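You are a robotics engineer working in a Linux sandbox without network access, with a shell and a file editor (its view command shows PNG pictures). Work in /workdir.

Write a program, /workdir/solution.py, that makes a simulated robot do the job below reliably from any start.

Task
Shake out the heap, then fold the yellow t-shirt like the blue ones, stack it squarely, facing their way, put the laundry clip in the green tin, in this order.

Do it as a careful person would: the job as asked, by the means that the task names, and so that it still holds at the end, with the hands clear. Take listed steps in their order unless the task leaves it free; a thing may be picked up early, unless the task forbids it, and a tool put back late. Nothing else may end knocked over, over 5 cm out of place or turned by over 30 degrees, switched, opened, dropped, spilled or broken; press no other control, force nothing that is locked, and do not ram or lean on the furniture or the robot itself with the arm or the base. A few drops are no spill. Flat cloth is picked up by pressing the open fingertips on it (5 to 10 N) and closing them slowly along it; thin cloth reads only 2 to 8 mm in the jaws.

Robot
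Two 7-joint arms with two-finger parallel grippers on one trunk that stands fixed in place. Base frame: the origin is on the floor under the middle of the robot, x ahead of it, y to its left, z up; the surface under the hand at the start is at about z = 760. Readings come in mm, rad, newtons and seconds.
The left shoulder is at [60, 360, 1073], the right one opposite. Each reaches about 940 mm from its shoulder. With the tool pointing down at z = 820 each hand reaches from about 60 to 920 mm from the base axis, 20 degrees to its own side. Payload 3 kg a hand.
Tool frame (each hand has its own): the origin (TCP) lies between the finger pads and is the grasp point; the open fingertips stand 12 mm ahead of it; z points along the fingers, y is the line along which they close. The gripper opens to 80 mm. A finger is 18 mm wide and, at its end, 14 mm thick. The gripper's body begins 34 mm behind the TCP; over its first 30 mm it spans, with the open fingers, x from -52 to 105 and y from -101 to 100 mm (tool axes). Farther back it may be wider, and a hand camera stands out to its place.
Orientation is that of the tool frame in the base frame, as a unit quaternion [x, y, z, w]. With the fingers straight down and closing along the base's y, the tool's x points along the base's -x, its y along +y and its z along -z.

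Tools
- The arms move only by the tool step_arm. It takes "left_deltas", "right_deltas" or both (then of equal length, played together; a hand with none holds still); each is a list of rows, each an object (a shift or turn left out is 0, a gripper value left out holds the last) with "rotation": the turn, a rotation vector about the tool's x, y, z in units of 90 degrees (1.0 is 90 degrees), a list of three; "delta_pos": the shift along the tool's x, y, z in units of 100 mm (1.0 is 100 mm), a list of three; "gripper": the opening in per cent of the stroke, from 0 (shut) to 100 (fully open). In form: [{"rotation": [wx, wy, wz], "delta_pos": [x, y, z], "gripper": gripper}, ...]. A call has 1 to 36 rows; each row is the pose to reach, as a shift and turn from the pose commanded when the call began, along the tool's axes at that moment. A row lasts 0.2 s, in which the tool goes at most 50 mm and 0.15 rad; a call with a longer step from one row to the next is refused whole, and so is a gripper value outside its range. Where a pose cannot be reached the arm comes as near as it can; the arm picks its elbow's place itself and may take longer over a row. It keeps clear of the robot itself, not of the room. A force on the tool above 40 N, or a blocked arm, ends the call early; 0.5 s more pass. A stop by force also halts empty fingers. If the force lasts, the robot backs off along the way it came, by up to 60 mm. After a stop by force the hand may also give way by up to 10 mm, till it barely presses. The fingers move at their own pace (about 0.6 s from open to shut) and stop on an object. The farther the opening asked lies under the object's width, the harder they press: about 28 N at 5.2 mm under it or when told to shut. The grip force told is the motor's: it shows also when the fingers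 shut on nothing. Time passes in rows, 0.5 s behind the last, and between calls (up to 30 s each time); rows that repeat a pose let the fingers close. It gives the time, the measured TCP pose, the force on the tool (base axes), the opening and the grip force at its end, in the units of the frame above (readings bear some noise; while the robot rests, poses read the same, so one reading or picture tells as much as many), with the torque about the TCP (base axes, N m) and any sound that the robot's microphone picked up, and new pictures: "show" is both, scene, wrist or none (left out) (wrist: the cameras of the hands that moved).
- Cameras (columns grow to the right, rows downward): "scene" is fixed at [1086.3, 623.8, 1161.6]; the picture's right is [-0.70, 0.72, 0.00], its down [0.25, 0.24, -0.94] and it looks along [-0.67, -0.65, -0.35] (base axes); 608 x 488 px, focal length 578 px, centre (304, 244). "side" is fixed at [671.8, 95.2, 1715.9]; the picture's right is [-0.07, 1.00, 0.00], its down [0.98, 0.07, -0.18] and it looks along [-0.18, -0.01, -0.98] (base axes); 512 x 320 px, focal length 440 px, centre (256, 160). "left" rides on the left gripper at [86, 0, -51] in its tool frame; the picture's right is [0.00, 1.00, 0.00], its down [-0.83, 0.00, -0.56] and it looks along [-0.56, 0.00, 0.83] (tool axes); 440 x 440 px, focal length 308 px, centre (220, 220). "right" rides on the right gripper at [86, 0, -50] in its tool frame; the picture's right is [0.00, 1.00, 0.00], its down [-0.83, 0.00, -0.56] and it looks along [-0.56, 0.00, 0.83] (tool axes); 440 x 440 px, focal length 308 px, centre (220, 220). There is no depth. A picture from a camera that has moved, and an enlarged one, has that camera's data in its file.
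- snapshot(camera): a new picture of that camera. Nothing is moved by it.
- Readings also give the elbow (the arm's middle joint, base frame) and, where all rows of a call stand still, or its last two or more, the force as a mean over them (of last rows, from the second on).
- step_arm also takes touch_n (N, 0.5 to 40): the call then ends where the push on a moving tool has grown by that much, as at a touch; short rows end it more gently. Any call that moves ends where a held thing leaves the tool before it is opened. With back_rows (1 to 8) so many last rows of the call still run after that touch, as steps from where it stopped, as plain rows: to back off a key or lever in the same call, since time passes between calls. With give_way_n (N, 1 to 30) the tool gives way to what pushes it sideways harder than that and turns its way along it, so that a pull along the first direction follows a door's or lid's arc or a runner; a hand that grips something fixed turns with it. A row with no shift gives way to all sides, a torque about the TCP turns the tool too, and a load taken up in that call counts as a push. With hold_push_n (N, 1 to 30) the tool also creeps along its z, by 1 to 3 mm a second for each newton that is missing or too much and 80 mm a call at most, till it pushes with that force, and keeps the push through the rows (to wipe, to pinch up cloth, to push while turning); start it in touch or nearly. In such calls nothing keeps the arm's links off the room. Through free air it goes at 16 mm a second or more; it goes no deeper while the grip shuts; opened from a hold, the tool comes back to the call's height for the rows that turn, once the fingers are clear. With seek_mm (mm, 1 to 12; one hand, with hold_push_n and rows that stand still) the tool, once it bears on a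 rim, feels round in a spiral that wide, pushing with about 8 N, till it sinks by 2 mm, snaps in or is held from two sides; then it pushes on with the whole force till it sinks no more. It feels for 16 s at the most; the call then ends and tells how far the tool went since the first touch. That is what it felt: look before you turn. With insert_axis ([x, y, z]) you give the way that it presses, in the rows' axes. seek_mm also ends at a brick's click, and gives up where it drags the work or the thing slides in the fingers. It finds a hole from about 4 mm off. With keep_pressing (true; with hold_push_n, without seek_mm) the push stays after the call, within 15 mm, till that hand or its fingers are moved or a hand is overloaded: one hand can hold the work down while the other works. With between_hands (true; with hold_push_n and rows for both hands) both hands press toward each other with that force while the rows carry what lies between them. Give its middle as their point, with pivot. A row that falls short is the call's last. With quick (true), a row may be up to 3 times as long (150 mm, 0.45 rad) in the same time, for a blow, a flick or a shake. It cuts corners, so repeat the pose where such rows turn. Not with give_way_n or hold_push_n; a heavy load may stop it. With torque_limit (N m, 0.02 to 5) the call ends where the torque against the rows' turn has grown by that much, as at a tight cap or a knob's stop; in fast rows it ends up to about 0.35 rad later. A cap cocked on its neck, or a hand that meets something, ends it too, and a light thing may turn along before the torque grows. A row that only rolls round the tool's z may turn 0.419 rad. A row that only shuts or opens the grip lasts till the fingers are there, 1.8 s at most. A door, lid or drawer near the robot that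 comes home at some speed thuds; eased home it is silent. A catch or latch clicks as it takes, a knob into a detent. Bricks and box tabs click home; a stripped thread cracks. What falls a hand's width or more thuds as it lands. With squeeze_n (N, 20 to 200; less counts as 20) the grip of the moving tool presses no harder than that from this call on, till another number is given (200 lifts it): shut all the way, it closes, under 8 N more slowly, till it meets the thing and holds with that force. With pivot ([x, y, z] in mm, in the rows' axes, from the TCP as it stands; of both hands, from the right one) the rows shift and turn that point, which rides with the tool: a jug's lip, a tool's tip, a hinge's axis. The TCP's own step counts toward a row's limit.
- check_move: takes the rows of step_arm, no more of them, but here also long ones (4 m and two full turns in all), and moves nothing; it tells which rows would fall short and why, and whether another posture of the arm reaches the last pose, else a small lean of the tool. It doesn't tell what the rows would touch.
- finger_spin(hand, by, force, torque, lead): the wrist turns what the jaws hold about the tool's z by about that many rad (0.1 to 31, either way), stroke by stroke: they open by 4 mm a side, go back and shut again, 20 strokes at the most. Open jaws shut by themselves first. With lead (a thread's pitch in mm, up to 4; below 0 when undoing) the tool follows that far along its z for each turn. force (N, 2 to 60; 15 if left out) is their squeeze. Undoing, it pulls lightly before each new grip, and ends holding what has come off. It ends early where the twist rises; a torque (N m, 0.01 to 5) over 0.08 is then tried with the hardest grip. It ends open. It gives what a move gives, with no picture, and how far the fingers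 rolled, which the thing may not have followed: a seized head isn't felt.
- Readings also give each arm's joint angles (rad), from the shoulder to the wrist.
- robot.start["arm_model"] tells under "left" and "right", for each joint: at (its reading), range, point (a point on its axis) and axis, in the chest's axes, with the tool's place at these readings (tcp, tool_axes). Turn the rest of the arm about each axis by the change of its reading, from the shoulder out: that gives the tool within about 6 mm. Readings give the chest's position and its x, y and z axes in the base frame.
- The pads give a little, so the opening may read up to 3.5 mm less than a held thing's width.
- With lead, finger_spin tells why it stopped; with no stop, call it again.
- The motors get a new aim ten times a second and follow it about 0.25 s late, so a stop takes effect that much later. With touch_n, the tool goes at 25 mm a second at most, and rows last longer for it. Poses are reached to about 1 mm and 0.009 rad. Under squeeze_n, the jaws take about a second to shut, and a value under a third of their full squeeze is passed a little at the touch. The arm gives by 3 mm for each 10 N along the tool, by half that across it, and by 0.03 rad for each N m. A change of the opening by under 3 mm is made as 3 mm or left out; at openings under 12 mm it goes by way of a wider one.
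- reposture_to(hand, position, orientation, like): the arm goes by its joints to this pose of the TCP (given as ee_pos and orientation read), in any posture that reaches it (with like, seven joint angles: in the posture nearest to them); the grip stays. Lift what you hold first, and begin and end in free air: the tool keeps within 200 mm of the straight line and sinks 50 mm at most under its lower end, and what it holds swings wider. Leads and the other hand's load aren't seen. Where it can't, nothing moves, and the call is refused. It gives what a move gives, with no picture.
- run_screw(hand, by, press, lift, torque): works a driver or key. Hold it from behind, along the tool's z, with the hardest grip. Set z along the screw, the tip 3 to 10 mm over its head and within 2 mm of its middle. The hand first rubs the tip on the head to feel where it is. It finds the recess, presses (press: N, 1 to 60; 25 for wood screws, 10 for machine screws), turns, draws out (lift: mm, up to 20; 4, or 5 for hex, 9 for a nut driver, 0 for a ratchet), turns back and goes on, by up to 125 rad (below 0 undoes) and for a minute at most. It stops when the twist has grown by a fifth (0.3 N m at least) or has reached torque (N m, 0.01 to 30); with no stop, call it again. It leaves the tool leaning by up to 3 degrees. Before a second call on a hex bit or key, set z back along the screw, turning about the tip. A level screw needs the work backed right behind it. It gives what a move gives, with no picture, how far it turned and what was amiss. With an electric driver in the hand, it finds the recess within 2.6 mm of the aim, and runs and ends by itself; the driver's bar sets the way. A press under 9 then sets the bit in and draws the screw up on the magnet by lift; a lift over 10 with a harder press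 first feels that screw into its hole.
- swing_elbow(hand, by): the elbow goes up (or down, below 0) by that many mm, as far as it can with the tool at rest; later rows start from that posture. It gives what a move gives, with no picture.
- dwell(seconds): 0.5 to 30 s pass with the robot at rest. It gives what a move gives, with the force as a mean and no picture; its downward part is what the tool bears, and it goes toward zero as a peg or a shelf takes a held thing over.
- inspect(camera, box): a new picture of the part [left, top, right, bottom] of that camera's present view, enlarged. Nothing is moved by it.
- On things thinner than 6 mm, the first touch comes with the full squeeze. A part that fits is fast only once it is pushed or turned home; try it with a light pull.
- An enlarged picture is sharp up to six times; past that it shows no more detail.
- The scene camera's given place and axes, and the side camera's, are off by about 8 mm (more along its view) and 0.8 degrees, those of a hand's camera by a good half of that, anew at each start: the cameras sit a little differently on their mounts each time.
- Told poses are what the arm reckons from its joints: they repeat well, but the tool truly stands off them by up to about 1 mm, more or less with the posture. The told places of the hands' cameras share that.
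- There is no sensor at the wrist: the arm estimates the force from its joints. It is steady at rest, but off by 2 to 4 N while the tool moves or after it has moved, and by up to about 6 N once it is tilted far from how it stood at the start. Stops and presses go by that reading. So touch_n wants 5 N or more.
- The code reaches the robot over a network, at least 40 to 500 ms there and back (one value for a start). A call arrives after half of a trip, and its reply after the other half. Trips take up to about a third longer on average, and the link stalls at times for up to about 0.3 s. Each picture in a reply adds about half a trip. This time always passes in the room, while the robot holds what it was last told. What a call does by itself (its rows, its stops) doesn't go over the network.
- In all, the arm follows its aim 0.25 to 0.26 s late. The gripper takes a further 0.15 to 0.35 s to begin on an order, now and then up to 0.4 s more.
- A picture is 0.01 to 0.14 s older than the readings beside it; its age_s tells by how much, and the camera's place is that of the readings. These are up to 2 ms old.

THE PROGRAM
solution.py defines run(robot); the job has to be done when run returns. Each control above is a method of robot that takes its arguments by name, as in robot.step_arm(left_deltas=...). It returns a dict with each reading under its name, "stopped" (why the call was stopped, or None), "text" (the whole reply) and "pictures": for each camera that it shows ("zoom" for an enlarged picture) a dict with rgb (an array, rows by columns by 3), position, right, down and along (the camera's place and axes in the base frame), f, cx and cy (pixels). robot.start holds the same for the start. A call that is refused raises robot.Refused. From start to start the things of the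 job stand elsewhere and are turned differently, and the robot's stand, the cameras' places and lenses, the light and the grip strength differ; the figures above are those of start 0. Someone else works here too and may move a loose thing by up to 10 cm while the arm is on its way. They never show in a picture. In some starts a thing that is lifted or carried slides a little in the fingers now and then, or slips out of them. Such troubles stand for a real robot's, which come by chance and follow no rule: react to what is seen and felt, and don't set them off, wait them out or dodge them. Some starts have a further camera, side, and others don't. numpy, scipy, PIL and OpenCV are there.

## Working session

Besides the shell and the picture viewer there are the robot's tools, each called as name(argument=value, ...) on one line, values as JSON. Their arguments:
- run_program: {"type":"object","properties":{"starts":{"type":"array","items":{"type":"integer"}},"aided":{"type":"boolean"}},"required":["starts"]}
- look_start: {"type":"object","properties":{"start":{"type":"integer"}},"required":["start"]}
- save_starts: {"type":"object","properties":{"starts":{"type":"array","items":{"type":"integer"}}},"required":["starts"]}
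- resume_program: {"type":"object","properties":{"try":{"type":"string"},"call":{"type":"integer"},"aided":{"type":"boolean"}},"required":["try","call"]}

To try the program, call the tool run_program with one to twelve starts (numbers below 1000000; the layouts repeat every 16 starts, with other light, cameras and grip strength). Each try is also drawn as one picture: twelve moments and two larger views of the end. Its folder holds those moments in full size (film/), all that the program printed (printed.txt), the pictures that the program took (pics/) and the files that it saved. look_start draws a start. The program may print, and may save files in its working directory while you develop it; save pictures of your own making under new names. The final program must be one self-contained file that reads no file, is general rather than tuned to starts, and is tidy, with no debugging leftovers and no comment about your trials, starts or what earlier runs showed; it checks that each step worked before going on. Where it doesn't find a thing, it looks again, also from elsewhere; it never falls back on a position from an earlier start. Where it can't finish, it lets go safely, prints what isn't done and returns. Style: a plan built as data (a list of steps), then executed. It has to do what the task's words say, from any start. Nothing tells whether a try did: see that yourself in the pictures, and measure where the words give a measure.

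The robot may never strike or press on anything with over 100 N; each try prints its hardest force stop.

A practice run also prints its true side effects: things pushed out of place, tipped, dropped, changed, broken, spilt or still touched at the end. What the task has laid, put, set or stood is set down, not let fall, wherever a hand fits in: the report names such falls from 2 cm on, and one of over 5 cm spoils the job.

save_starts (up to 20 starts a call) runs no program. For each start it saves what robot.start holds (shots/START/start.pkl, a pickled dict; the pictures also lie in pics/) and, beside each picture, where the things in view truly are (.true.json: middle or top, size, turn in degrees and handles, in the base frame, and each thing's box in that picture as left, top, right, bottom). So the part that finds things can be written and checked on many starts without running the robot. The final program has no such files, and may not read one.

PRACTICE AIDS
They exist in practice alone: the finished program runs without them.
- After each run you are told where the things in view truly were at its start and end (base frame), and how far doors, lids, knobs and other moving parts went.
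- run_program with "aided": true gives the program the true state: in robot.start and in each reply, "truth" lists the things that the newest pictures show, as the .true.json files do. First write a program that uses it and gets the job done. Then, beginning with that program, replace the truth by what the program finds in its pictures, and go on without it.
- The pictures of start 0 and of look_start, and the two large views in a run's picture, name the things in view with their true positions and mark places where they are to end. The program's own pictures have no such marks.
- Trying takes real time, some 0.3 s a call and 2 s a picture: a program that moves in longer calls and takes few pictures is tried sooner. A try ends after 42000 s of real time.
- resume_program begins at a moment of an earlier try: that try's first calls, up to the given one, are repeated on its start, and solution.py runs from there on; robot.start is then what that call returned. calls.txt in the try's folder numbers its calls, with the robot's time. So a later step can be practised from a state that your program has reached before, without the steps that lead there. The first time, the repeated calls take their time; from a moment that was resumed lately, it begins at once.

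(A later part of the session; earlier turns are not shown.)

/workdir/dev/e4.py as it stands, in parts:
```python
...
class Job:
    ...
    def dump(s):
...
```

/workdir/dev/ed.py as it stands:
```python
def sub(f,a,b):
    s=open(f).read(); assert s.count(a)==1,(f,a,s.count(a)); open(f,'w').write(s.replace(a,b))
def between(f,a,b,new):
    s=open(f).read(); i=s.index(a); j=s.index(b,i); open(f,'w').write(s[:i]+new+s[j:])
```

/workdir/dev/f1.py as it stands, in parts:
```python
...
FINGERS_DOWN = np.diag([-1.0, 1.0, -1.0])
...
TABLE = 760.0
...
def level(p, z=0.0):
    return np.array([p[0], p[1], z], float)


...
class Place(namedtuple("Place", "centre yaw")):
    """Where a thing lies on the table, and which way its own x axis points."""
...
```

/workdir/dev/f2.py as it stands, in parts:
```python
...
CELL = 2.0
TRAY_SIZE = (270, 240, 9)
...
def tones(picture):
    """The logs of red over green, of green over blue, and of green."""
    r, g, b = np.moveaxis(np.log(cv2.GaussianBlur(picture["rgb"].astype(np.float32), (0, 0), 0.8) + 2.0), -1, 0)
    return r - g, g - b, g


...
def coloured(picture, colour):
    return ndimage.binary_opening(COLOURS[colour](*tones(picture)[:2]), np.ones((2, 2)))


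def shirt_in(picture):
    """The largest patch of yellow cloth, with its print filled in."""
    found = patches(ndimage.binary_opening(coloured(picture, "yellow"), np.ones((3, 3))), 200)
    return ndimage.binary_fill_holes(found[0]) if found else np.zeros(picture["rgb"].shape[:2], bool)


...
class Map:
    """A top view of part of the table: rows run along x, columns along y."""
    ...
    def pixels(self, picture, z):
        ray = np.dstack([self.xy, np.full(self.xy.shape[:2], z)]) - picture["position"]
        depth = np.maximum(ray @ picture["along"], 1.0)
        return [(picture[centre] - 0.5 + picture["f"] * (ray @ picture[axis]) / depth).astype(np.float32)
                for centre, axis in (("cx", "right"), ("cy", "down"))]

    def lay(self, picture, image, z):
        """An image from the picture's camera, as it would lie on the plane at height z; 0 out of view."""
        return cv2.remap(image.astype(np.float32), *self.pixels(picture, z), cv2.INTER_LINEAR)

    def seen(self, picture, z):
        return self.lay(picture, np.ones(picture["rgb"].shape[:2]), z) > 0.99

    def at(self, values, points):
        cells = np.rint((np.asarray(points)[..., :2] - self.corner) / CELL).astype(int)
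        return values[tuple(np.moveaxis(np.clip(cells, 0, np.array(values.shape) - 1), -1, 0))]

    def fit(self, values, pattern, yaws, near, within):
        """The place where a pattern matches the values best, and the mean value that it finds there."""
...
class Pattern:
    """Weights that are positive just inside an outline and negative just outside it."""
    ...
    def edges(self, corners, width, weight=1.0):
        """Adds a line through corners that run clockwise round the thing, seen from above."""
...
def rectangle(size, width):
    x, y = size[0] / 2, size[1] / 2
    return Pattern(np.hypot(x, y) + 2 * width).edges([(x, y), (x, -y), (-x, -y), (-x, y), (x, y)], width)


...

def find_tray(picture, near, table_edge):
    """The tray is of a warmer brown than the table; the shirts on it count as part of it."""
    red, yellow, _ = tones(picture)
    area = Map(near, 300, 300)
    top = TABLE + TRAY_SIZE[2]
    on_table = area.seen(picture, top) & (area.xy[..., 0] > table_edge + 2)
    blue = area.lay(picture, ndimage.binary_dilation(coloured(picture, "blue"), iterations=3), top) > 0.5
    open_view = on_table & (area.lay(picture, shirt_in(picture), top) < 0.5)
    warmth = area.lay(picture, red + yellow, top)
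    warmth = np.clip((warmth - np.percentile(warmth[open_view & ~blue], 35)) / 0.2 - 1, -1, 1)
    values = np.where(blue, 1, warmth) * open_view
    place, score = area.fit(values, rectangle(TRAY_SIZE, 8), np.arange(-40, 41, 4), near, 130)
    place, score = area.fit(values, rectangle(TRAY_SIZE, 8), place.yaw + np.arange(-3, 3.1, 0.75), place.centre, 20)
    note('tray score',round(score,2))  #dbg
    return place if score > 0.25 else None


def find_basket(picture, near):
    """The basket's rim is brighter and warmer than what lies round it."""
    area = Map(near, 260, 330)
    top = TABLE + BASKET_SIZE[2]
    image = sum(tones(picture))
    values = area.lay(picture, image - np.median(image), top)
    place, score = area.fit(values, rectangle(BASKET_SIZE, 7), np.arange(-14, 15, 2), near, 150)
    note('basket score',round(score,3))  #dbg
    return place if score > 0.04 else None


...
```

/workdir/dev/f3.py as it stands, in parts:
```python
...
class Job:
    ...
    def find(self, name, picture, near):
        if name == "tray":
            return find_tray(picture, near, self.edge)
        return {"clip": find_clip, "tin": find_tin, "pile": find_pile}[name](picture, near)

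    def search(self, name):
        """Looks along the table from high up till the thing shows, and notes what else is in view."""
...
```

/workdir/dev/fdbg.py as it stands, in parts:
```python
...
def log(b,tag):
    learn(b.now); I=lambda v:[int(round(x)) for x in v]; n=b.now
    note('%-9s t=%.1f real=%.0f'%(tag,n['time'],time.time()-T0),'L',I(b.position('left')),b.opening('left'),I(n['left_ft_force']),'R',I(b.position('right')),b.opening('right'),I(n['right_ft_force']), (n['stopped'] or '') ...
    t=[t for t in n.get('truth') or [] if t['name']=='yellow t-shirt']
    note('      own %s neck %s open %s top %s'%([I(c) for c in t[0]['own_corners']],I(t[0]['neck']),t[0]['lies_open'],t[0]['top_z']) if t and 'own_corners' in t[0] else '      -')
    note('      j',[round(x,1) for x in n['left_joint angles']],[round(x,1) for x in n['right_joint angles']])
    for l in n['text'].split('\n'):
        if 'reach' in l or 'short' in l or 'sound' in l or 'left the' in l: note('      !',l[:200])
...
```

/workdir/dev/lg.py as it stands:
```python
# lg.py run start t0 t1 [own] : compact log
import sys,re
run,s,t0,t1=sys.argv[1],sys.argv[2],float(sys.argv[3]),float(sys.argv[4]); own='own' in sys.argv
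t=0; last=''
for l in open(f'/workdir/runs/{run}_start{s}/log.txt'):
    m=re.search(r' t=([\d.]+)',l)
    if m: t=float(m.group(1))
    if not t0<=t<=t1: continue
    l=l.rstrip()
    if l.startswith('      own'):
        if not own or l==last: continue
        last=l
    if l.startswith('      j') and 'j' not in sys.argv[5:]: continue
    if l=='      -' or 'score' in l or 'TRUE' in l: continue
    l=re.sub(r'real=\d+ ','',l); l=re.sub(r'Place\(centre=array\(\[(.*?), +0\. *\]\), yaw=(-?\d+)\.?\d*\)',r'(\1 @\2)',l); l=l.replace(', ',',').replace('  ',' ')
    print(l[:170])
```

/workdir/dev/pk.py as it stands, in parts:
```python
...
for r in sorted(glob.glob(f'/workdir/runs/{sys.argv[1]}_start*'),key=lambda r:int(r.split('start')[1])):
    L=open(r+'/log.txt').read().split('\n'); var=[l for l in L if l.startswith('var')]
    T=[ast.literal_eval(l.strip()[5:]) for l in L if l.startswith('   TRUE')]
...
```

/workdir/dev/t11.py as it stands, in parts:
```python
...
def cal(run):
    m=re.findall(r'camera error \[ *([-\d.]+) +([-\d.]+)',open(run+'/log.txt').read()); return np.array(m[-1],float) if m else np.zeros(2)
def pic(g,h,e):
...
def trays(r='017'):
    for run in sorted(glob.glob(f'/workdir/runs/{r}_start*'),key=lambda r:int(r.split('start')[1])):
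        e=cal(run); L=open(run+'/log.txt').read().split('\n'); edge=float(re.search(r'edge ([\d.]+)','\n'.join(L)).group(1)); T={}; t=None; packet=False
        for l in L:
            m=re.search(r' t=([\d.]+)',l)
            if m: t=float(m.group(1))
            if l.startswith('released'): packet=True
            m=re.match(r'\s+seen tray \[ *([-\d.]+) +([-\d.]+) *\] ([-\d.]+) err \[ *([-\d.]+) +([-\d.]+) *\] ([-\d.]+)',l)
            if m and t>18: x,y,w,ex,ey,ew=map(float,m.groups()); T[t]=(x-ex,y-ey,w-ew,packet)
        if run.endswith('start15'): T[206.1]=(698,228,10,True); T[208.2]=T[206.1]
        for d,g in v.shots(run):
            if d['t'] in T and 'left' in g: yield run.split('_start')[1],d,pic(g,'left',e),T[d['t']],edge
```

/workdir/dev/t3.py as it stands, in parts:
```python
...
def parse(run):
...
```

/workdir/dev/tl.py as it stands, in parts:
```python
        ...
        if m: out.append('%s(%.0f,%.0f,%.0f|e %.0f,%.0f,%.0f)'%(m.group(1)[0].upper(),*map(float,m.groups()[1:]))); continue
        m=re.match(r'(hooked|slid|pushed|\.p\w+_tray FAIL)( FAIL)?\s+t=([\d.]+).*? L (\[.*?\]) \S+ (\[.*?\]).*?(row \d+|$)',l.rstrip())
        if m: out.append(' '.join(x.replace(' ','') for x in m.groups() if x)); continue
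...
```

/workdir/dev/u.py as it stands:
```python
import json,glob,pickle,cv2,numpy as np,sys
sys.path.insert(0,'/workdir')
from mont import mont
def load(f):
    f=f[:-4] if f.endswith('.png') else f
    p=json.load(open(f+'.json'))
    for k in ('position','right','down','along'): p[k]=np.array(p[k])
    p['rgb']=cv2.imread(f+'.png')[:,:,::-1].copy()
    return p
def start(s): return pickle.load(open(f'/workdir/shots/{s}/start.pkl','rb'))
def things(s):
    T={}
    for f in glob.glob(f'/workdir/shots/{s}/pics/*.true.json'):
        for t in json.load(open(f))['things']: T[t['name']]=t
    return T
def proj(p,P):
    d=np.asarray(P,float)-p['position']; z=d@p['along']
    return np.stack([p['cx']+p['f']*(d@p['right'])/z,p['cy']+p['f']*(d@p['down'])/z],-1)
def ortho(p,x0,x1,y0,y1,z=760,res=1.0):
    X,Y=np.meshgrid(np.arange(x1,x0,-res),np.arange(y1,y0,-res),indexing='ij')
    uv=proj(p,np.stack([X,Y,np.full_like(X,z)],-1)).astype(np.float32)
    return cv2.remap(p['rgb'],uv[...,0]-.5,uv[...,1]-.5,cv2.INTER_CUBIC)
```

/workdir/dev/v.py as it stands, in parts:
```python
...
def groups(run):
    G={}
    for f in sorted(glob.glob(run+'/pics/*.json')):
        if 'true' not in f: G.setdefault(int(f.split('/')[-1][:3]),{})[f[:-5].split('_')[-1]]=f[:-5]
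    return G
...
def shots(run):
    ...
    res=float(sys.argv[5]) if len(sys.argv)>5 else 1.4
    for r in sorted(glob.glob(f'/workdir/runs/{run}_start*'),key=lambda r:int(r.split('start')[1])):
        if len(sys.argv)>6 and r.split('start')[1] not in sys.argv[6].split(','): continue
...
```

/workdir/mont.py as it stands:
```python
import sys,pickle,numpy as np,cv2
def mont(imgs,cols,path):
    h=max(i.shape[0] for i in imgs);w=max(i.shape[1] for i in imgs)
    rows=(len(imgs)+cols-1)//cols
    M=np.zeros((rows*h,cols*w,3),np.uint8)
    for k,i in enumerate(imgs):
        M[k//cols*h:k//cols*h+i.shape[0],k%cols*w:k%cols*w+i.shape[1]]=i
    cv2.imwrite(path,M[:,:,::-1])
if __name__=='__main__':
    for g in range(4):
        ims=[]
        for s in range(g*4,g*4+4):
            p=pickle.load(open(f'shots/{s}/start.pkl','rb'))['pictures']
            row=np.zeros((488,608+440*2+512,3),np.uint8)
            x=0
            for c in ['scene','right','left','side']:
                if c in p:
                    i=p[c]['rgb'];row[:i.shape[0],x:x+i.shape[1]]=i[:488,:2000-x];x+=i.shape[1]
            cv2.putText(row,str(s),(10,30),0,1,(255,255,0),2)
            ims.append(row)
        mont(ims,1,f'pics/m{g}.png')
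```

View /workdir/pics/a.png

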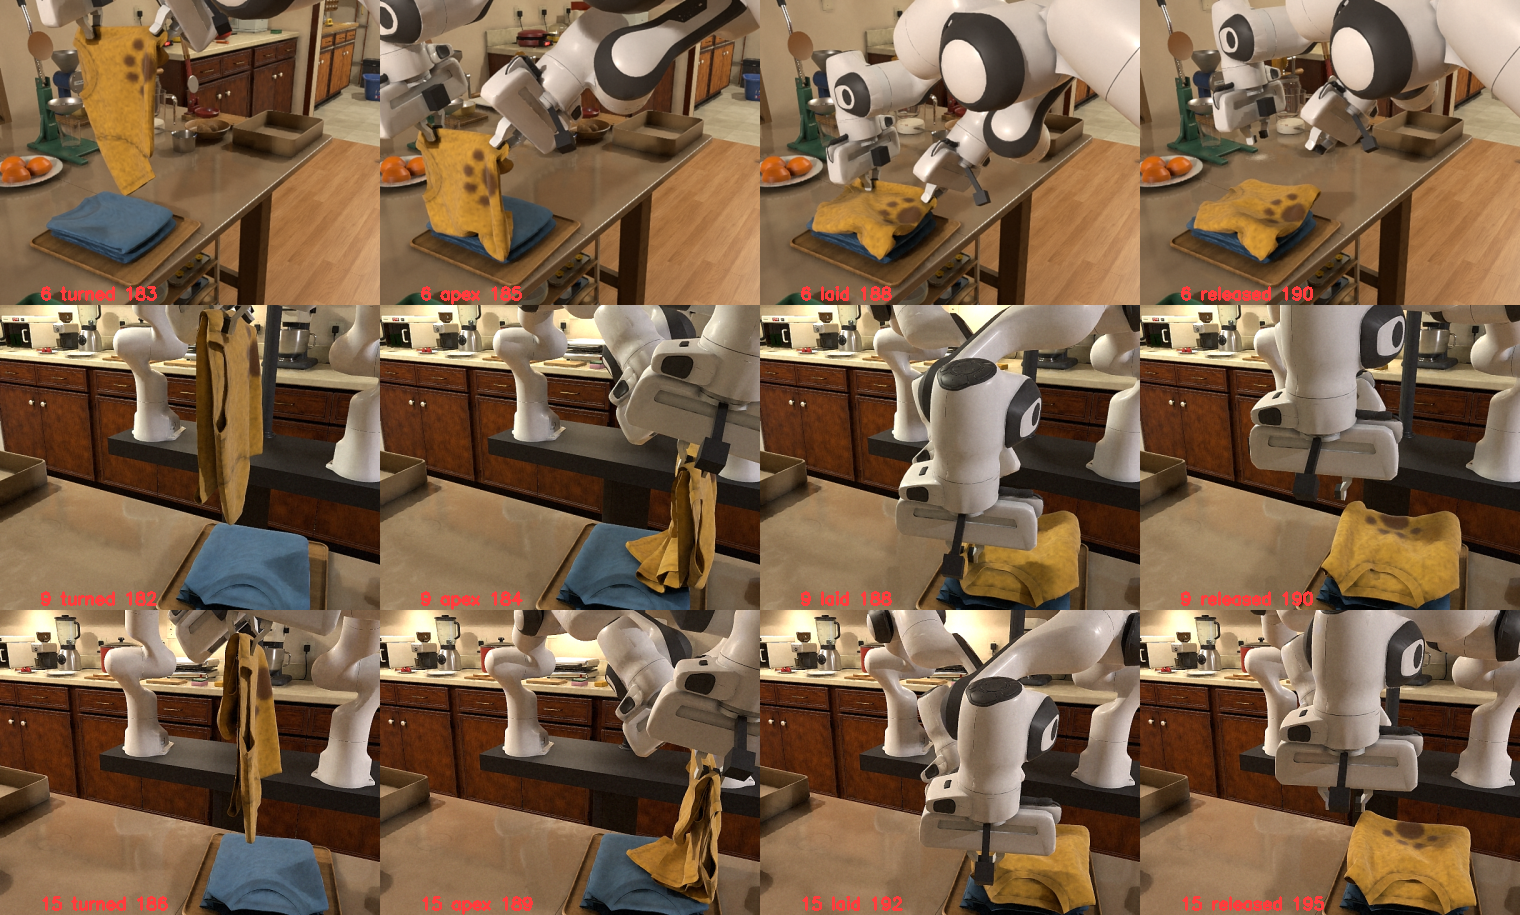

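View /workdir/runs/022_start9/film.png

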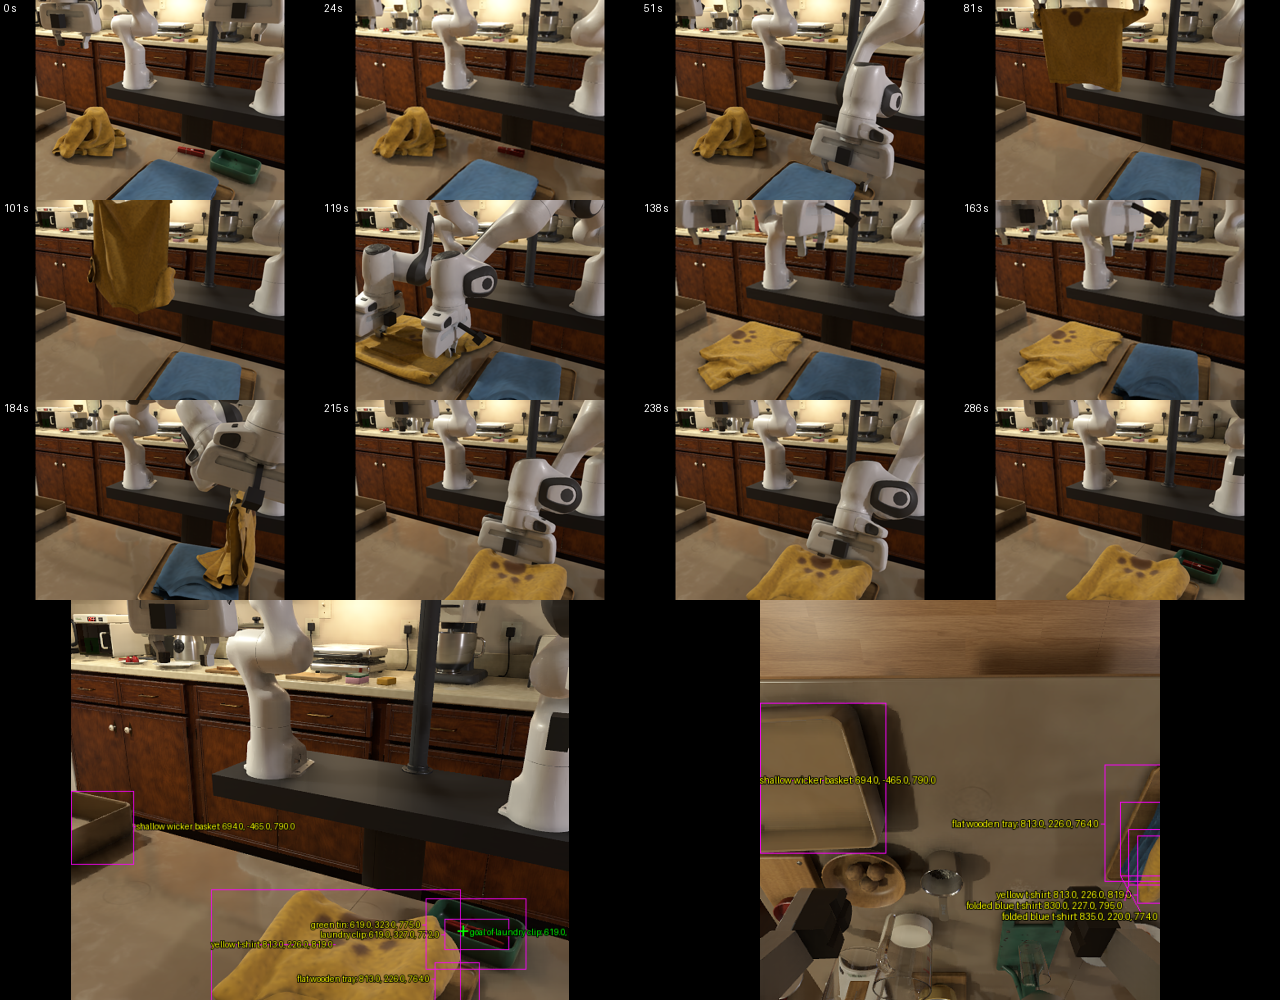

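```bash
cd /workdir/dev; cat > t16.py <<'E'
# tray finder on looks with the packet on
from v import *
import re
def note(*a): SC.append(a[-1])
SC=[]
exec(open('f1.py').read()+open('f2.py').read())
cases=[]
for run in sys.argv[1].split(','):
  for r in sorted(glob.glob(f'/workdir/runs/{run}_start*'),key=lambda r:int(r.split('start')[1])):
    txt=open(r+'/log.txt').read(); P=parse(r); st=txt.find('\nstack')
    t0=float(re.findall(r' t=([\d.]+)',txt[:st])[-1]) if st>0 else 1e9
    edge=float(re.search(r'edge ([\d.]+)',txt).group(1)); ce=np.array([float(x) for x in re.search(r'camera error \[ *([-\d.]+) +([-\d.]+)',txt).groups()])
    for d,g in shots(r):
        if d['tag']!='.look' or 'left' not in g or abs(d['L'][2]-969)>4: continue
        tj=g['left']+'.true.json'
        m=re.search(r' t=%.1f .*?\n(?:      .*\n)*tray score.*\n   seen tray \[ *([-\d.]+) +([-\d.]+) *\] ([-\d.]+) err \[ *([-\d.]+) +([-\d.]+) *\] ([-\d.]+)'%d['t'],txt)
        if m: v=np.array([float(x) for x in m.groups()]); true=v[:3]-v[3:]
        elif r.endswith('022_start7') and d['t']<265: true=np.array([687,258,10.])
        else: continue
        if d['t']<30: continue
        p=load(g['left']); p['position']=p['position']-FINGERS_DOWN[:,:2]@ce
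        cases.append((r.split('/')[-1],d['t']>t0,p,true,edge))
pickle.dump(cases,open('/tmp/traycases.pkl','wb')); print(len(cases),sum(c[1] for c in cases))
E
python3 t16.py 022; cat > t17.py <<'E'
from u import *
SC=[]
def note(*a): SC.append(a[-1])
src=open('f1.py').read()+open('f2.py').read()
src=src.replace("    place, score = area.fit(values, rectangle(TRAY_SIZE, 8), np.arange(-40","    V.append((area,values))\n    place, score = area.fit(values, rectangle(TRAY_SIZE, 8), np.arange(-40"); V=[]
exec(src)
ims=[];E={0:[],1:[]}
for name,on,p,true,edge in pickle.load(open('/tmp/traycases.pkl','rb')):
    pl=find_tray(p,true[:2]+[8,-8],edge)
    e=np.r_[pl.centre[:2],pl.yaw]-true if pl else np.full(3,np.nan); E[int(on)].append(np.r_[e,SC[-1]])
    if on:
        area,v=V[-1]; im=np.repeat(((v+1)*127).astype(np.uint8)[...,None],3,2).copy(); T=Place(level(true),true[2])
        for a in(-135,135):
            for b in(-120,120): c=((T.at(a,b)[:2]-area.corner)/CELL).astype(int); cv2.circle(im,(int(c[1]),int(c[0])),2,(255,0,0),-1)
        im=im[50:250,50:250][::-1,::-1].copy(); cv2.putText(im,name[9:]+' %.0f %.0f'%tuple(e[:2]),(2,12),0,.45,(0,255,0)); ims.append(im)
for k in E: a=np.array(E[k]); print(k,len(a),'none',np.isnan(a[:,0]).sum(),'mean',np.nanmean(a,0).round(2),'sd',np.nanstd(a,0).round(2),'max',np.nanmax(abs(a),0).round(1),'minscore',a[:,3].min())
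mont(ims,7,'/workdir/pics/a.png')
E
python3 t17.py
```

```text
56 24
0 32 none 0 mean [ 3.25 -2.62 -0.11  0.49] sd [1.48 3.14 0.55 0.09] max [6.  8.  1.2 0.6] minscore 0.33000001311302185
1 24 none 1 mean [ 3.13  2.78 -0.13  0.31] sd [2.03 6.69 1.17 0.06] max [ 6.  18.   2.5  0.4] minscore 0.20999999344348907
```

View /workdir/pics/a.png

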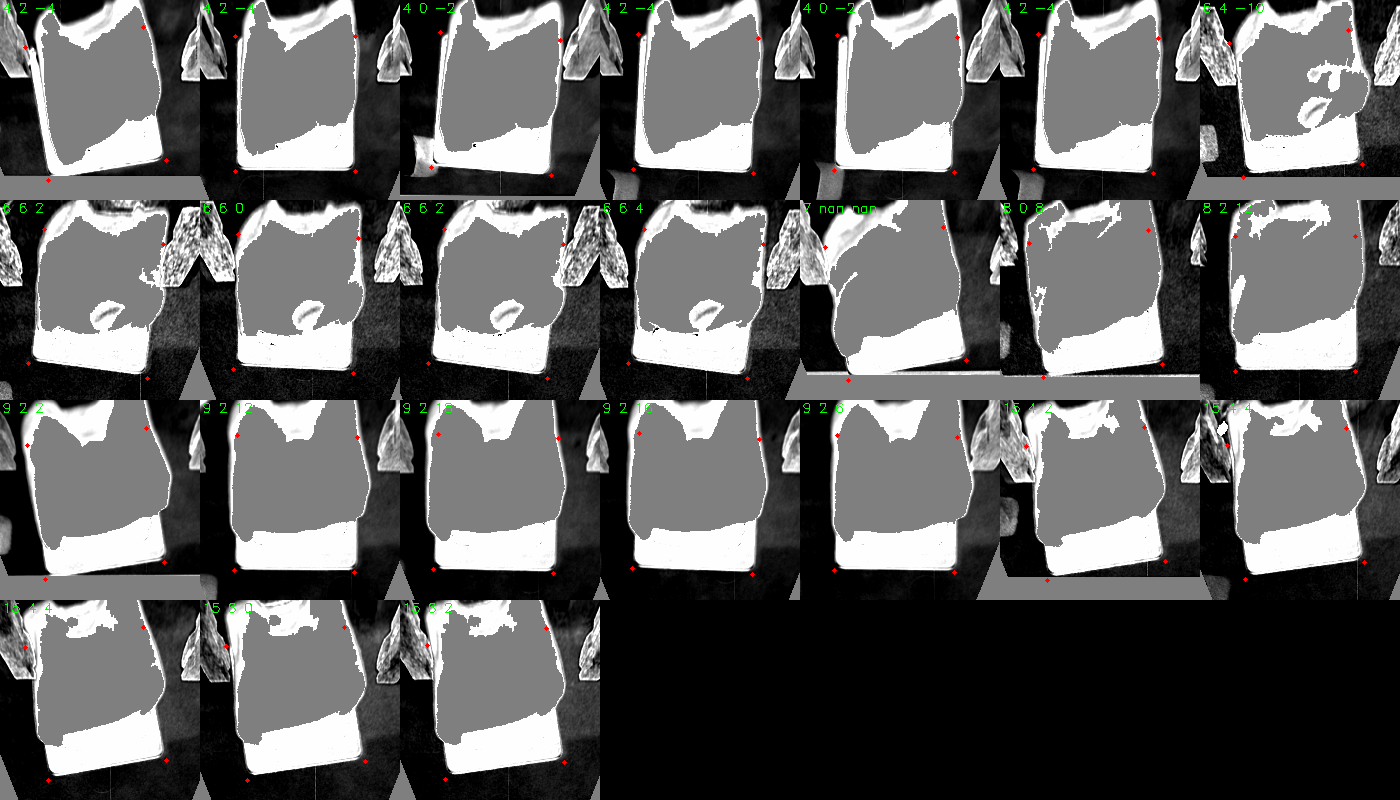

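```bash
cd /workdir/dev; python3 - <<'E'
from ed import *
between('f2.py','def find_tray','def find_basket','''def find_tray(picture, near, table_edge):
    """The tray's near end, which is of a warmer brown than the table; the blue shirts count as part of it."""
    red, yellow, _ = tones(picture)
    area = Map(near, 300, 300)
    top = TABLE + TRAY_SIZE[2]
    blue, shirt = (area.lay(picture, ndimage.binary_dilation(coloured(picture, colour), iterations=3), top) > 0.5
                   for colour in ("blue", "pale yellow"))
    open_view = area.seen(picture, top) & (area.xy[..., 0] > table_edge + 4) & ~shirt
    warmth = area.lay(picture, red + yellow, top)
    warmth = np.clip((warmth - np.percentile(warmth[open_view & ~blue], 35)) / 0.2 - 1, -1, 1)
    values = np.where(blue, 1, warmth) * open_view
    x, y = TRAY_SIZE[0] / 2, TRAY_SIZE[1] / 2
    end = Pattern(200).edges([(80 - x, -y), (-x, -y), (-x, y), (80 - x, y)], 8)
    place, score = area.fit(values, end, np.arange(-40, 41, 3), near, 130)
    place, score = area.fit(values, end, place.yaw + np.arange(-3, 3.1, 0.75), place.centre, 20)
    note('tray score',round(score,2))  #dbg
    return place if score > 0.25 else None


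''')
E
python3 t17.py; cat t11.py | head -50
```

```text
from u import *
import v,re,pickle,os
note=lambda *a: None
exec(open('f1.py').read()+open('f2.py').read())
np.set_printoptions(precision=0,suppress=True)
def cal(run):
    m=re.findall(r'camera error \[ *([-\d.]+) +([-\d.]+)',open(run+'/log.txt').read()); return np.array(m[-1],float) if m else np.zeros(2)
def pic(g,h,e):
    p=load(g[h])
    if h=='left':
        tx=-.826*p['down']-.564*p['along']; p['position']=p['position']-tx*e[0]-p['right']*e[1]
    return p
def looks(runs=('017',)):
    for r in runs:
        for run in sorted(glob.glob(f'/workdir/runs/{r}_start*'),key=lambda r:int(r.split('start')[1])):
            e=cal(run)
            for d,g in v.shots(run):
                if d['tag']=='look' and 'own' in d and d['neck'][2]>500 and 'left' in g and 'right' in g: yield run.split('/')[-1],d,[pic(g,h,e) for h in HANDS]
def trays(r='017'):
    for run in sorted(glob.glob(f'/workdir/runs/{r}_start*'),key=lambda r:int(r.split('start')[1])):
        e=cal(run); L=open(run+'/log.txt').read().split('\n'); edge=float(re.search(r'edge ([\d.]+)','\n'.join(L)).group(1)); T={}; t=None; packet=False
        for l in L:
            m=re.search(r' t=([\d.]+)',l)
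            if m: t=float(m.group(1))
            if l.startswith('released'): packet=True
            m=re.match(r'\s+seen tray \[ *([-\d.]+) +([-\d.]+) *\] ([-\d.]+) err \[ *([-\d.]+) +([-\d.]+) *\] ([-\d.]+)',l)
            if m and t>18: x,y,w,ex,ey,ew=map(float,m.groups()); T[t]=(x-ex,y-ey,w-ew,packet)
        if run.endswith('start15'): T[206.1]=(698,228,10,True); T[208.2]=T[206.1]
        for d,g in v.shots(run):
            if d['t'] in T and 'left' in g: yield run.split('_start')[1],d,pic(g,'left',e),T[d['t']],edgeTraceback (most recent call last):
  File "/workdir/dev/t17.py", line 12, in <module>
    area,v=V[-1]; im=np.repeat(((v+1)*127).astype(np.uint8)[...,None],3,2).copy(); T=Place(level(true),true[2])
           ~^^^^
IndexError: list index out of range
```

```bash
cd /workdir/dev; sed -i 's/rectangle(TRAY_SIZE, 8), np.arange(-40/end, np.arange(-40/g' t17.py; python3 t17.py; cat > t18.py <<'E'
# all tray looks incl. the first (uncalibrated) ones, older runs too
from t11 import *
for r in ('022','021','020','017'):
    E=[]
    for s,d,p,T,edge in trays(r):
        pl=find_tray(p,np.array(T[:2])+[20,-20],edge)
        e=np.r_[pl.centre[:2],pl.yaw]-T[:3] if pl else np.full(3,np.nan); E.append(e)
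        if not abs(e).max()<10: print(r,s,d['t'],np.round(T[:3]),e)
    if E: E=np.array(E); print(r,len(E),np.nanmean(E,0).round(1).tolist(),np.nanstd(E,0).round(1).tolist())
E
python3 t18.py
```

```text
0 32 none 1 mean [ 2.65 -2.65 -0.21  0.42] sd [1.28 3.46 0.58 0.1 ] max [ 6.  12.   1.2  0.6] minscore 0.23999999463558197
1 24 none 1 mean [ 2.96 -2.09 -0.3   0.46] sd [1.85 2.39 0.64 0.12] max [6.  8.  1.2 0.6] minscore 0.1899999976158142
022 3 129.9 [887. 384.  -6.] [  0. -12.  -0.]
022 7 215.3 [687. 258.  10.] [nan nan nan]
022 9 56.7 [745. 265.   4.] [  2. -12.   0.]
022 55 [2.8, -2.4, -0.3] [1.6, 3.1, 0.6]
021 9 55.0 [719. 261.   4.] [  2. -10.   0.]
021 9 79.1 [718. 272.   4.] [  2. -10.   0.]
021 9 106.1 [719. 272.   5.] [  2. -10.   0.]
021 9 131.5 [718. 277.   4.] [  2. -10.   0.]
021 9 143.2 [728. 277.   4.] [  2. -12.   0.]
021 9 168.8 [719. 280.   4.] [  2. -10.   0.]
021 9 193.5 [718. 274.   4.] [  2. -10.   1.]
021 9 221.8 [718. 279.   4.] [  2. -10.   0.]
021 9 246.9 [719. 276.   4.] [  2. -10.   1.]
021 9 271.3 [718. 281.   3.] [  2. -12.   0.]
021 112 [3.0, -2.8, -0.2] [1.2, 3.5, 0.6]
020 9 53.2 [720. 261.   4.] [  2. -10.   0.]
020 9 75.7 [718. 274.   4.] [  2. -10.   0.]
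020 9 101.4 [720. 274.   4.] [  2. -10.   1.]
020 9 110.3 [777. 275.   0.] [  0. -10.   0.]
020 9 123.7 [718. 275.   4.] [  2. -10.   0.]
020 9 146.8 [719. 275.   4.] [  2. -12.   0.]
020 9 169.3 [719. 277.   4.] [  2. -10.   0.]
020 9 192.8 [719. 279.   4.] [  2. -12.   0.]
020 9 215.4 [719. 282.   3.] [  2. -10.   0.]
020 9 241.1 [718. 277.   4.] [  2. -10.   0.]
020 9 263.6 [718. 281.   3.] [  2. -10.   0.]
020 145 [2.9, -3.0, -0.1] [1.6, 3.1, 0.6]
017 0 135.4 [698. 239.  10.] [nan nan nan]
017 0 171.1 [698. 239.  10.] [nan nan nan]
017 1 110.5 [690. 265.  10.] [34.  2. -2.]
017 1 151.1 [690. 265.  10.] [34.  2. -2.]
017 2 122.6 [701. 236.   9.] [nan nan nan]
017 2 157.1 [701. 236.   9.] [nan nan nan]
017 10 157.9 [703. 287.  14.] [nan nan nan]
017 10 198.8 [703. 287.  14.] [nan nan nan]
017 12 133.6 [697. 258.  10.] [  2. -10.  -1.]
017 15 159.2 [703. 237.  14.] [  6. -14.  -1.]
017 15 167.6 [697. 228.  10.] [  8. -18.  -2.]
017 72 [2.7, -1.0, -0.5] [5.9, 4.3, 0.7]
```

```bash
cd /workdir/dev; python3 - <<'E'
from ed import *
sub('f2.py','''    x, y = TRAY_SIZE[0] / 2, TRAY_SIZE[1] / 2
    end = Pattern(200).edges([(80 - x, -y), (-x, -y), (-x, y), (80 - x, y)], 8)
''','''    end = rectangle(TRAY_SIZE, 8)
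''')
sub('f2.py','score > 0.25','score > 0.1')
E
python3 t17.py;python3 t18.py
```

```text
0 32 none 0 mean [12.69  1.56 -0.41  0.29] sd [16.73  8.06  1.04  0.07] max [48.  24.   4.   0.4] minscore 0.1899999976158142
1 24 none 0 mean [5.58 3.   0.03 0.23] sd [12.78  7.16  1.08  0.05] max [66.  20.   3.2  0.3] minscore 0.10999999940395355
022 0 52.8 [874. 179.  14.] [14.  2. -1.]
022 0 66.0 [756. 266.   4.] [48.  4.  0.]
022 0 292.8 [756. 266.   4.] [46.  4.  0.]
022 0 313.6 [799. 201.  14.] [46. 24.  1.]
022 0 321.8 [862. 215.  13.] [48. 10. -1.]
022 0 332.1 [846. 200.  13.] [48. 10. -0.]
022 6 50.8 [743. 253.  -2.] [26. 22.  0.]
022 6 156.6 [704. 253.   6.] [28. 24. -1.]
022 7 215.3 [687. 258.  10.] [32.  2. -3.]
022 8 312.0 [694. 246.   6.] [ 0. 10.  1.]
022 8 322.2 [826. 255.   0.] [ 2. 14. -0.]
022 9 209.5 [814. 261.  -1.] [ 2. 12.  2.]
022 9 221.4 [780. 235.  -2.] [ 2. 20.  1.]
022 9 232.9 [760. 226.  -3.] [ 2. 18.  1.]
022 9 241.6 [813. 226.  -1.] [ 2. 10.  1.]
022 55 [8.5, 2.4, -0.3] [13.7, 7.7, 1.0]
021 0 51.7 [874. 179.  14.] [16.  4. -1.]
021 0 64.6 [719. 262.   4.] [48.  4.  0.]
021 0 76.2 [851. 263.  -5.] [46. -4. -1.]
021 0 89.3 [719. 272.   4.] [48.  4. -0.]
021 0 100.6 [785. 278.   7.] [50.  6. -0.]
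021 0 103.1 [785. 278.   7.] [46.  6.  0.]
021 0 136.6 [718. 274.   4.] [48.  6.  0.]
021 0 145.1 [740. 276.   5.] [48.  6.  0.]
021 0 171.6 [718. 277.   4.] [50.  4. -0.]
021 0 182.0 [848. 286.   7.] [48.  8.  0.]
021 0 195.5 [718. 272.   4.] [50.  4.  0.]
021 0 223.8 [718. 277.   3.] [50.  4. -0.]
021 6 47.1 [715. 256.   1.] [20. -4.  0.]
021 6 80.7 [847. 287.   9.] [14. -6. -6.]
021 6 114.7 [718. 281.   3.] [18. -8. -3.]
021 6 122.6 [849. 294.   9.] [14. -6. -6.]
021 6 124.0 [849. 294.   9.] [16. 22.  0.]
021 6 134.3 [718. 280.   4.] [20. -4.  0.]
021 6 163.7 [850. 289.   6.] [ 20. -18.  -1.]
021 6 177.1 [718. 277.   4.] [20. -4.  0.]
021 6 196.9 [718. 280.   4.] [14. -6. -2.]
021 6 205.8 [850. 289.   6.] [16. 20.  2.]
021 6 207.4 [850. 289.   6.] [16.  2.  5.]
021 6 217.8 [718. 278.   4.] [18. -6. -0.]
021 6 226.0 [853. 276.  -7.] [14. -6. -1.]
021 6 239.1 [717. 284.   2.] [22. -6.  0.]
021 6 248.8 [849. 286.   5.] [ 20. -12.  -6.]
021 112 [9.4, -0.8, -0.1] [13.9, 4.9, 1.3]
020 0 41.0 [874. 179.  14.] [16.  4. -1.]
020 0 54.8 [719. 262.   4.] [48.  4. -0.]
020 0 63.0 [850. 257.  -6.] [42. -4. -1.]
020 0 64.8 [850. 257.  -6.] [44. -4. -1.]
020 0 76.0 [719. 270.   4.] [46.  4. -0.]
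020 0 84.2 [765. 274.   6.] [48.  6. -0.]
020 0 86.8 [765. 274.   6.] [44.  4. -0.]
020 0 96.9 [720. 272.   4.] [46.  4.  0.]
020 0 105.3 [849. 266.  -6.] [42. -4. -2.]
020 0 107.2 [849. 266.  -6.] [42. -2. -1.]
020 0 118.9 [718. 275.   3.] [48.  4. -0.]
020 0 127.2 [719. 275.   3.] [48.  4. -0.]
020 0 129.0 [719. 275.   3.] [48. 22. -0.]
020 0 139.5 [848. 268.  -7.] [46. -4. -1.]
020 0 151.0 [718. 276.   3.] [48.  4. -0.]
020 0 163.0 [834. 286.   8.] [52. 10.  3.]
020 0 166.2 [834. 286.   8.] [44.  6.  1.]
020 0 178.4 [719. 273.   4.] [46.  4. -0.]
020 0 186.4 [740. 270.   1.] [48.  0. -1.]
020 0 188.2 [740. 270.   1.] [46.  2.  0.]
020 0 197.2 [850. 277.   6.] [46.  6.  1.]
020 0 199.5 [850. 277.   6.] [44.  6.  0.]
020 0 211.2 [719. 271.   3.] [48.  4. -0.]
020 0 233.3 [718. 272.   2.] [48.  4. -1.]
020 6 46.6 [715. 256.   1.] [20. -4.  0.]
020 6 53.7 [846. 243.  -9.] [ 18. -10.  -2.]
020 6 72.4 [778. 272.   6.] [30. -4. -1.]
020 6 74.1 [778. 272.   6.] [24. 24. -0.]
020 6 92.3 [793. 273.  -2.] [22. -8. -0.]
020 6 102.0 [719. 278.   4.] [18. -8. -5.]
020 6 112.8 [849. 292.   9.] [14.  0.  4.]
020 6 114.3 [849. 292.   9.] [14.  0.  2.]
020 6 124.4 [720. 273.   4.] [22. -4. -0.]
020 6 143.5 [717. 280.   3.] [22. -4. -0.]
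020 6 151.0 [847. 293.   8.] [16. -8. -2.]
020 6 152.5 [847. 293.   8.] [14. -6. -5.]
020 6 162.6 [719. 272.   4.] [20. -4. -0.]
020 6 170.8 [818. 268.  -4.] [ 26. -10.  -2.]
020 6 172.9 [818. 268.  -4.] [18. -6. -1.]
020 6 182.9 [718. 277.   4.] [20. -4. -0.]
020 6 190.7 [848. 291.   9.] [ 14. -10.  -5.]
020 6 192.2 [848. 291.   9.] [10. 20. -0.]
020 6 202.3 [719. 278.   4.] [22. -4.  0.]
020 6 210.1 [798. 275.  -3.] [20. -8. -4.]
020 6 212.0 [798. 275.  -3.] [18. -6. -0.]
020 6 221.2 [718. 282.   4.] [22. -6. -1.]
020 6 228.2 [732. 283.   4.] [18. -8. -4.]
020 9 110.3 [777. 275.   0.] [46. -2. -1.]
020 145 [12.9, -0.9, -0.1] [16.1, 4.8, 1.1]
017 0 39.9 [874. 179.  14.] [14.  2. -1.]
017 0 135.4 [698. 239.  10.] [16.  4. -0.]
017 2 122.6 [701. 236.   9.] [16.  4. -2.]
017 2 157.1 [701. 236.   9.] [16.  6. -0.]
017 5 121.1 [697. 244.  10.] [12. -2. -0.]
017 10 140.0 [715. 281.  10.] [ 32. -12.   4.]
017 10 157.9 [703. 287.  14.] [24. 12.  1.]
017 15 143.8 [764. 237.  11.] [12. -2.  0.]
017 15 167.6 [697. 228.  10.] [  8. -16.  -1.]
017 72 [3.6, 0.2, -0.2] [5.8, 4.2, 0.9]
```

```bash
cd /workdir/dev; cat > /tmp/ft.py <<'E'
def find_tray(picture, near, table_edge):
    """The tray is of a warmer brown than the table; the blue shirts count as part of it, its near end the most."""
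    red, yellow, _ = tones(picture)
    area = Map(near, 300, 300)
    top = TABLE + TRAY_SIZE[2]
    blue = area.lay(picture, ndimage.binary_dilation(coloured(picture, "blue"), iterations=3), top) > 0.5
    shirt = area.lay(picture, ndimage.binary_dilation(shirt_in(picture), iterations=DIL), top) > 0.5
    open_view = area.seen(picture, top) & (area.xy[..., 0] > table_edge + 2) & ~shirt
    warmth = area.lay(picture, red + yellow, top)
    warmth = np.clip((warmth - np.percentile(warmth[open_view & ~blue], 35)) / 0.2 - 1, -1, 1)
    values = np.where(blue, 1, warmth) * open_view
    outline = rectangle(TRAY_SIZE, 8)
    outline.weights[outline.xy[..., 0] > CUT] *= WW
    place, score = area.fit(values, outline, np.arange(-40, 41, 4), near, 130)
    place, score = area.fit(values, outline, place.yaw + np.arange(-3, 3.1, 0.75), place.centre, 20)
    note('tray score',round(score,2))  #dbg
    return place if score > 0.15 else None


E
cat > t18.py <<'E'
from t11 import *
import t11
from multiprocessing import Pool
SC=[]
note=lambda *a: SC.append(a[-1])
exec(open('/tmp/ft.py').read())
C=[(r,)+c for r in ('022','017','021') for i,c in enumerate(trays(r)) if r!='021' or i%4==0]
def run(par):
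    global DIL,CUT,WW
    DIL,CUT,WW=par; E=[]
    for r,s,d,p,T,edge in C:
        pl=find_tray(p,np.array(T[:2])+[20,-20],edge)
        E.append(np.r_[np.r_[pl.centre[:2],pl.yaw]-T[:3] if pl else np.full(3,np.nan),SC[-1]])
    E=np.array(E); bad=[(c[0],c[1],c[2]['t'],e[:3].round().tolist()) for c,e in zip(C,E) if not abs(e[:3]-[3,-2,0]).max()<9]
    return par,np.nanmean(E,0).round(2).tolist(),np.nanstd(E,0).round(1).tolist(),E[:,3].min(),bad
with Pool(4) as P:
    for x in P.map(run,[(4,0,1),(4,-50,.4),(8,-50,.4),(6,-50,.25)]): print(x)
E
nproc; time python3 t18.py
```

```text
2
((4, 0, 1), [2.79, -1.35, -0.12, 0.44], [1.9, 3.3, 0.6, 0.1], np.float64(0.23999999463558197), [('022', '9', 241.6, [2.0, 8.0, 1.0])])
((4, -50, 0.4), [2.75, -1.56, -0.16, 0.51], [1.8, 3.1, 0.6, 0.1], np.float64(0.3499999940395355), [])
((8, -50, 0.4), [2.76, -1.55, -0.18, 0.51], [1.8, 3.2, 0.6, 0.1], np.float64(0.3499999940395355), [])
((6, -50, 0.25), [2.77, -1.65, -0.23, 0.54], [1.9, 3.2, 0.6, 0.1], np.float64(0.3799999952316284), [])
real	1m23.461s
user	2m31.244s
sys	0m5.710s
```

```bash
cd /workdir/dev; python3 lg.py 022 2 105 128 own | cut -c1-170; python3 lg.py 022 7 87 100 | cut -c1-170; python3 lg.py 022 5 88 93 | cut -c1-170;  python3 lg.py 022 0 255 258 | cut -c1-170; python3 lg.py 022 1 116 132 | cut -c1-170; grep -h -A1 "^clip " ../runs/022_start{0,2,4,5,9}/log.txt | grep clip | cut -c1-80
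```

```text
look   t=105.0 L [690,218,1079] 80.0 [-2,2,-3] R [690,-112,1080] 80.0 [2,1,-1]
   own [[784,-97,768],[797,211,766],[548,212,781],[542,-51,733]] neck [543,69,685] open 0.67 top 797.0
paw (660. , 57.2 @180) 0.93
collar [541.  55.2  0. ] 124.01612798341996 119.01680553602503 False
shirt (660. , 57.2 @180) {'left': 138.0,'right': 140.0}
pinch {'left': (685. ,193.2 @-90),'right': (685. ,-78.8 @90)} {'left': 0,'right': -4}
over   t=107.7 L [685,193,782] 35.5 [-1,1,-3] R [685,-79,782] 36.3 [2,0,1]
   own [[784,-97,768],[797,211,766],[548,212,781],[542,-51,733]] neck [542,69,685] open 0.67 top 797.0
pinched  t=113.9 L [685,193,775] 8.5 [-3,2,7] R [685,-79,775] 5.7 [2,0,7]
   own [[770,-99,768],[784,209,766],[566,214,781],[540,-52,747]] neck [536,70,698] open 0.65 top 796.0
hang FAIL t=116.1 L [672,192,916] 0.0 [-1,1,-3] R [672,-81,916] 3.4 [1,0,-1] stopped in row 4 (left hand): the held thing left the tool; the commanded pose is now the mea
   own [[750,-127,765],[784,133,773],[542,149,777],[651,-74,761]] neck [540,-9,708] open 0.52 top 914.0
   ! stopped in row 4 (left hand): the held thing left the tool; the commanded pose is now the measured one
TROUBLE stopped in row 4 (left hand): the held thing left the tool; the commanded pose is now the measured one
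.lay_down t=119.0 L [673,192,1199] 0.0 [-3,1,-3] R [672,-81,1200] 3.4 [2,2,0]
   own [[711,-123,1015],[711,-25,901],[655,0,802],[686,-91,1032]] neck [644,-96,937] open 0.12 top 1199.0
.lay_down t=122.8 L [685,383,1201] 0.0 [-3,1,-2] R [751,54,829] 3.4 [1,1,1]
   own [[756,-3,764],[763,78,770],[678,156,761],[744,63,779]] neck [689,37,772] open 0.17 top 832.0
.lay_down t=124.7 L [686,382,1200] 44.9 [-2,4,-3] R [750,53,910] 45.1 [1,0,0]
   own [[757,-3,762],[764,78,772],[678,156,761],[744,62,785]] neck [688,37,773] open 0.17 top 854.0
.recover t=125.9 L [685,384,1200] 44.9 [-2,3,-3] R [750,53,910] 45.1 [1,1,-1]
STEP shake out the heap
look   t=127.7 L [690,217,1080] 80.0 [-1,0,-2] R [689,-114,1080] 80.0 [0,1,0]
pinch {'left': (694. ,143.2 @-130),'right': (756. , 5.2 @100)} {'left': 10,'right': 10}
look   t=87.2 L [690,223,1081] 79.5 [1,1,-3] R [690,-106,1080] 79.9 [1,2,1]
paw (662. , 54.6 @185) 0.91
collar [545.  49.6  0. ] 102.0196059588548 117.10678887237921 False
shirt (662. , 54.6 @183) {'left': 134.0,'right': 136.0}
pinch {'left': (680. ,189.7 @-87),'right': (694.1,-79.9 @93)} {'left': 0,'right': 0}
over   t=89.9 L [680,190,782] 35.6 [1,1,-1] R [695,-79,782] 36.0 [1,0,2]
pinched  t=96.0 L [682,189,775] 3.3 [-1,0,7] R [694,-80,774] 0.0 [0,0,8]
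TROUBLE the right hand holds no cloth
.recover t=99.1 L [680,190,904] 30.4 [0,1,-1] R [693,-80,907] 30.0 [0,0,1]
STEP shake out the heap
look   t=89.1 L [726,213,1080] 79.9 [0,-1,0] R [726,-119,1080] 79.9 [1,-1,0]
pinch {'left': (640.5,192.9 @-90),'right': (812.5,-85.1 @130)} {'left': 10,'right': 10}
over FAIL t=91.6 L [641,193,790] 40.0 [0,0,0] R [814,-84,796] 40.0 [3,-2,1] stopped in row 7 (right hand): the force on the tool passed its limit at 76 N (the readings ar
TROUBLE stopped in row 7 (right hand): the force on the tool passed its limit at 76 N (the readings are from after the stop); the commanded pose is now the measured one
over FAIL t=256.7 L [732,-20,787] 35.8 [-1,-1,0] R [841,-280,789] 35.8 [2,0,-1] stopped in row 7 (right hand): the force on the tool passed its limit at 40 N (the reading
TROUBLE stopped in row 7 (right hand): the force on the tool passed its limit at 40 N (the readings are from after the stop); the commanded pose is now the measured one
look   t=116.4 L [706,198,1080] 80.1 [-2,-1,0] R [705,-132,1080] 79.7 [0,-2,0]
pinch {'left': (791.2,209.3 @-90),'right': (615.2,-68.7 @50)} {'left': 1,'right': -7}
over FAIL t=119.0 L [791,210,785] 40.0 [-2,-1,-1] R [615,-69,785] 39.8 [-1,0,2] stopped in row 7 (right hand): the force on the tool passed its limit at 45 N (the reading
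TROUBLE stopped in row 7 (right hand): the force on the tool passed its limit at 45 N (the readings are from after the stop); the commanded pose is now the measured one
.recover t=120.6 L [790,210,911] 40.0 [0,0,-2] R [616,-69,911] 39.8 [0,0,1]
STEP shake out the heap
look   t=123.0 L [702,208,1080] 80.1 [0,-1,0] R [703,-121,1079] 79.7 [-1,0,0]
pinch {'left': (809.2,235.2 @-80),'right': (609.2,-76.8 @50)} {'left': 1,'right': 0}
over   t=125.4 L [808,236,784] 40.0 [-1,-3,0] R [607,-76,786] 39.8 [-1,0,4]
pinched  t=131.5 L [810,234,775] 3.7 [-2,-2,8] R [609,-77,785] 0.0 [0,1,7]
TROUBLE the right hand holds no cloth
clip      t=30.7 real=120 L [621, 154, 777] 0.0 [-1, 0, 1] R [560, -429, 1100] 8
clip      t=42.3 real=164 L [624, 77, 777] 18.2 [-2, 0, 0] R [560, -429, 1100] 8
clip      t=353.2 real=7607 L [648, 656, 777] 18.2 [-1, 0, 0] R [561, -254, 1099
clip      t=32.5 real=116 L [601, 374, 776] 0.0 [-1, 0, -2] R [560, -240, 1100] 
clip      t=43.7 real=157 L [667, 387, 777] 17.8 [-3, 0, -1] R [560, -240, 1100]
clip      t=319.9 real=7612 L [644, 712, 778] 17.8 [1, 2, -2] R [559, -112, 1100
clip      t=28.6 real=111 L [603, 378, 777] 0.0 [0, 1, 0] R [560, -196, 1100] 79
clip      t=38.7 real=148 L [627, 444, 777] 16.9 [0, 2, 0] R [560, -196, 1100] 7
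clip      t=258.9 real=5096 L [642, 761, 777] 16.9 [0, 1, 0] R [560, -118, 1101]
clip      t=31.4 real=119 L [633, 344, 777] 0.0 [0, 0, 0] R [560, -247, 1100] 79
clip      t=42.2 real=157 L [620, 418, 777] 18.1 [-1, -1, 1] R [560, -248, 1100]
clip      t=234.8 real=5563 L [644, 696, 777] 18.1 [0, -1, 1] R [560, -120, 1100
clip      t=35.3 real=131 L [598, 182, 777] 16.8 [-1, 0, -2] R [560, -439, 1100]
clip      t=263.1 real=5094 L [636, 656, 778] 0.0 [-1, 1, -2] R [560, -195, 1099
clip      t=276.7 real=5152 L [599, 566, 778] 17.1 [1, 0, -2] R [560, -195, 1100
```

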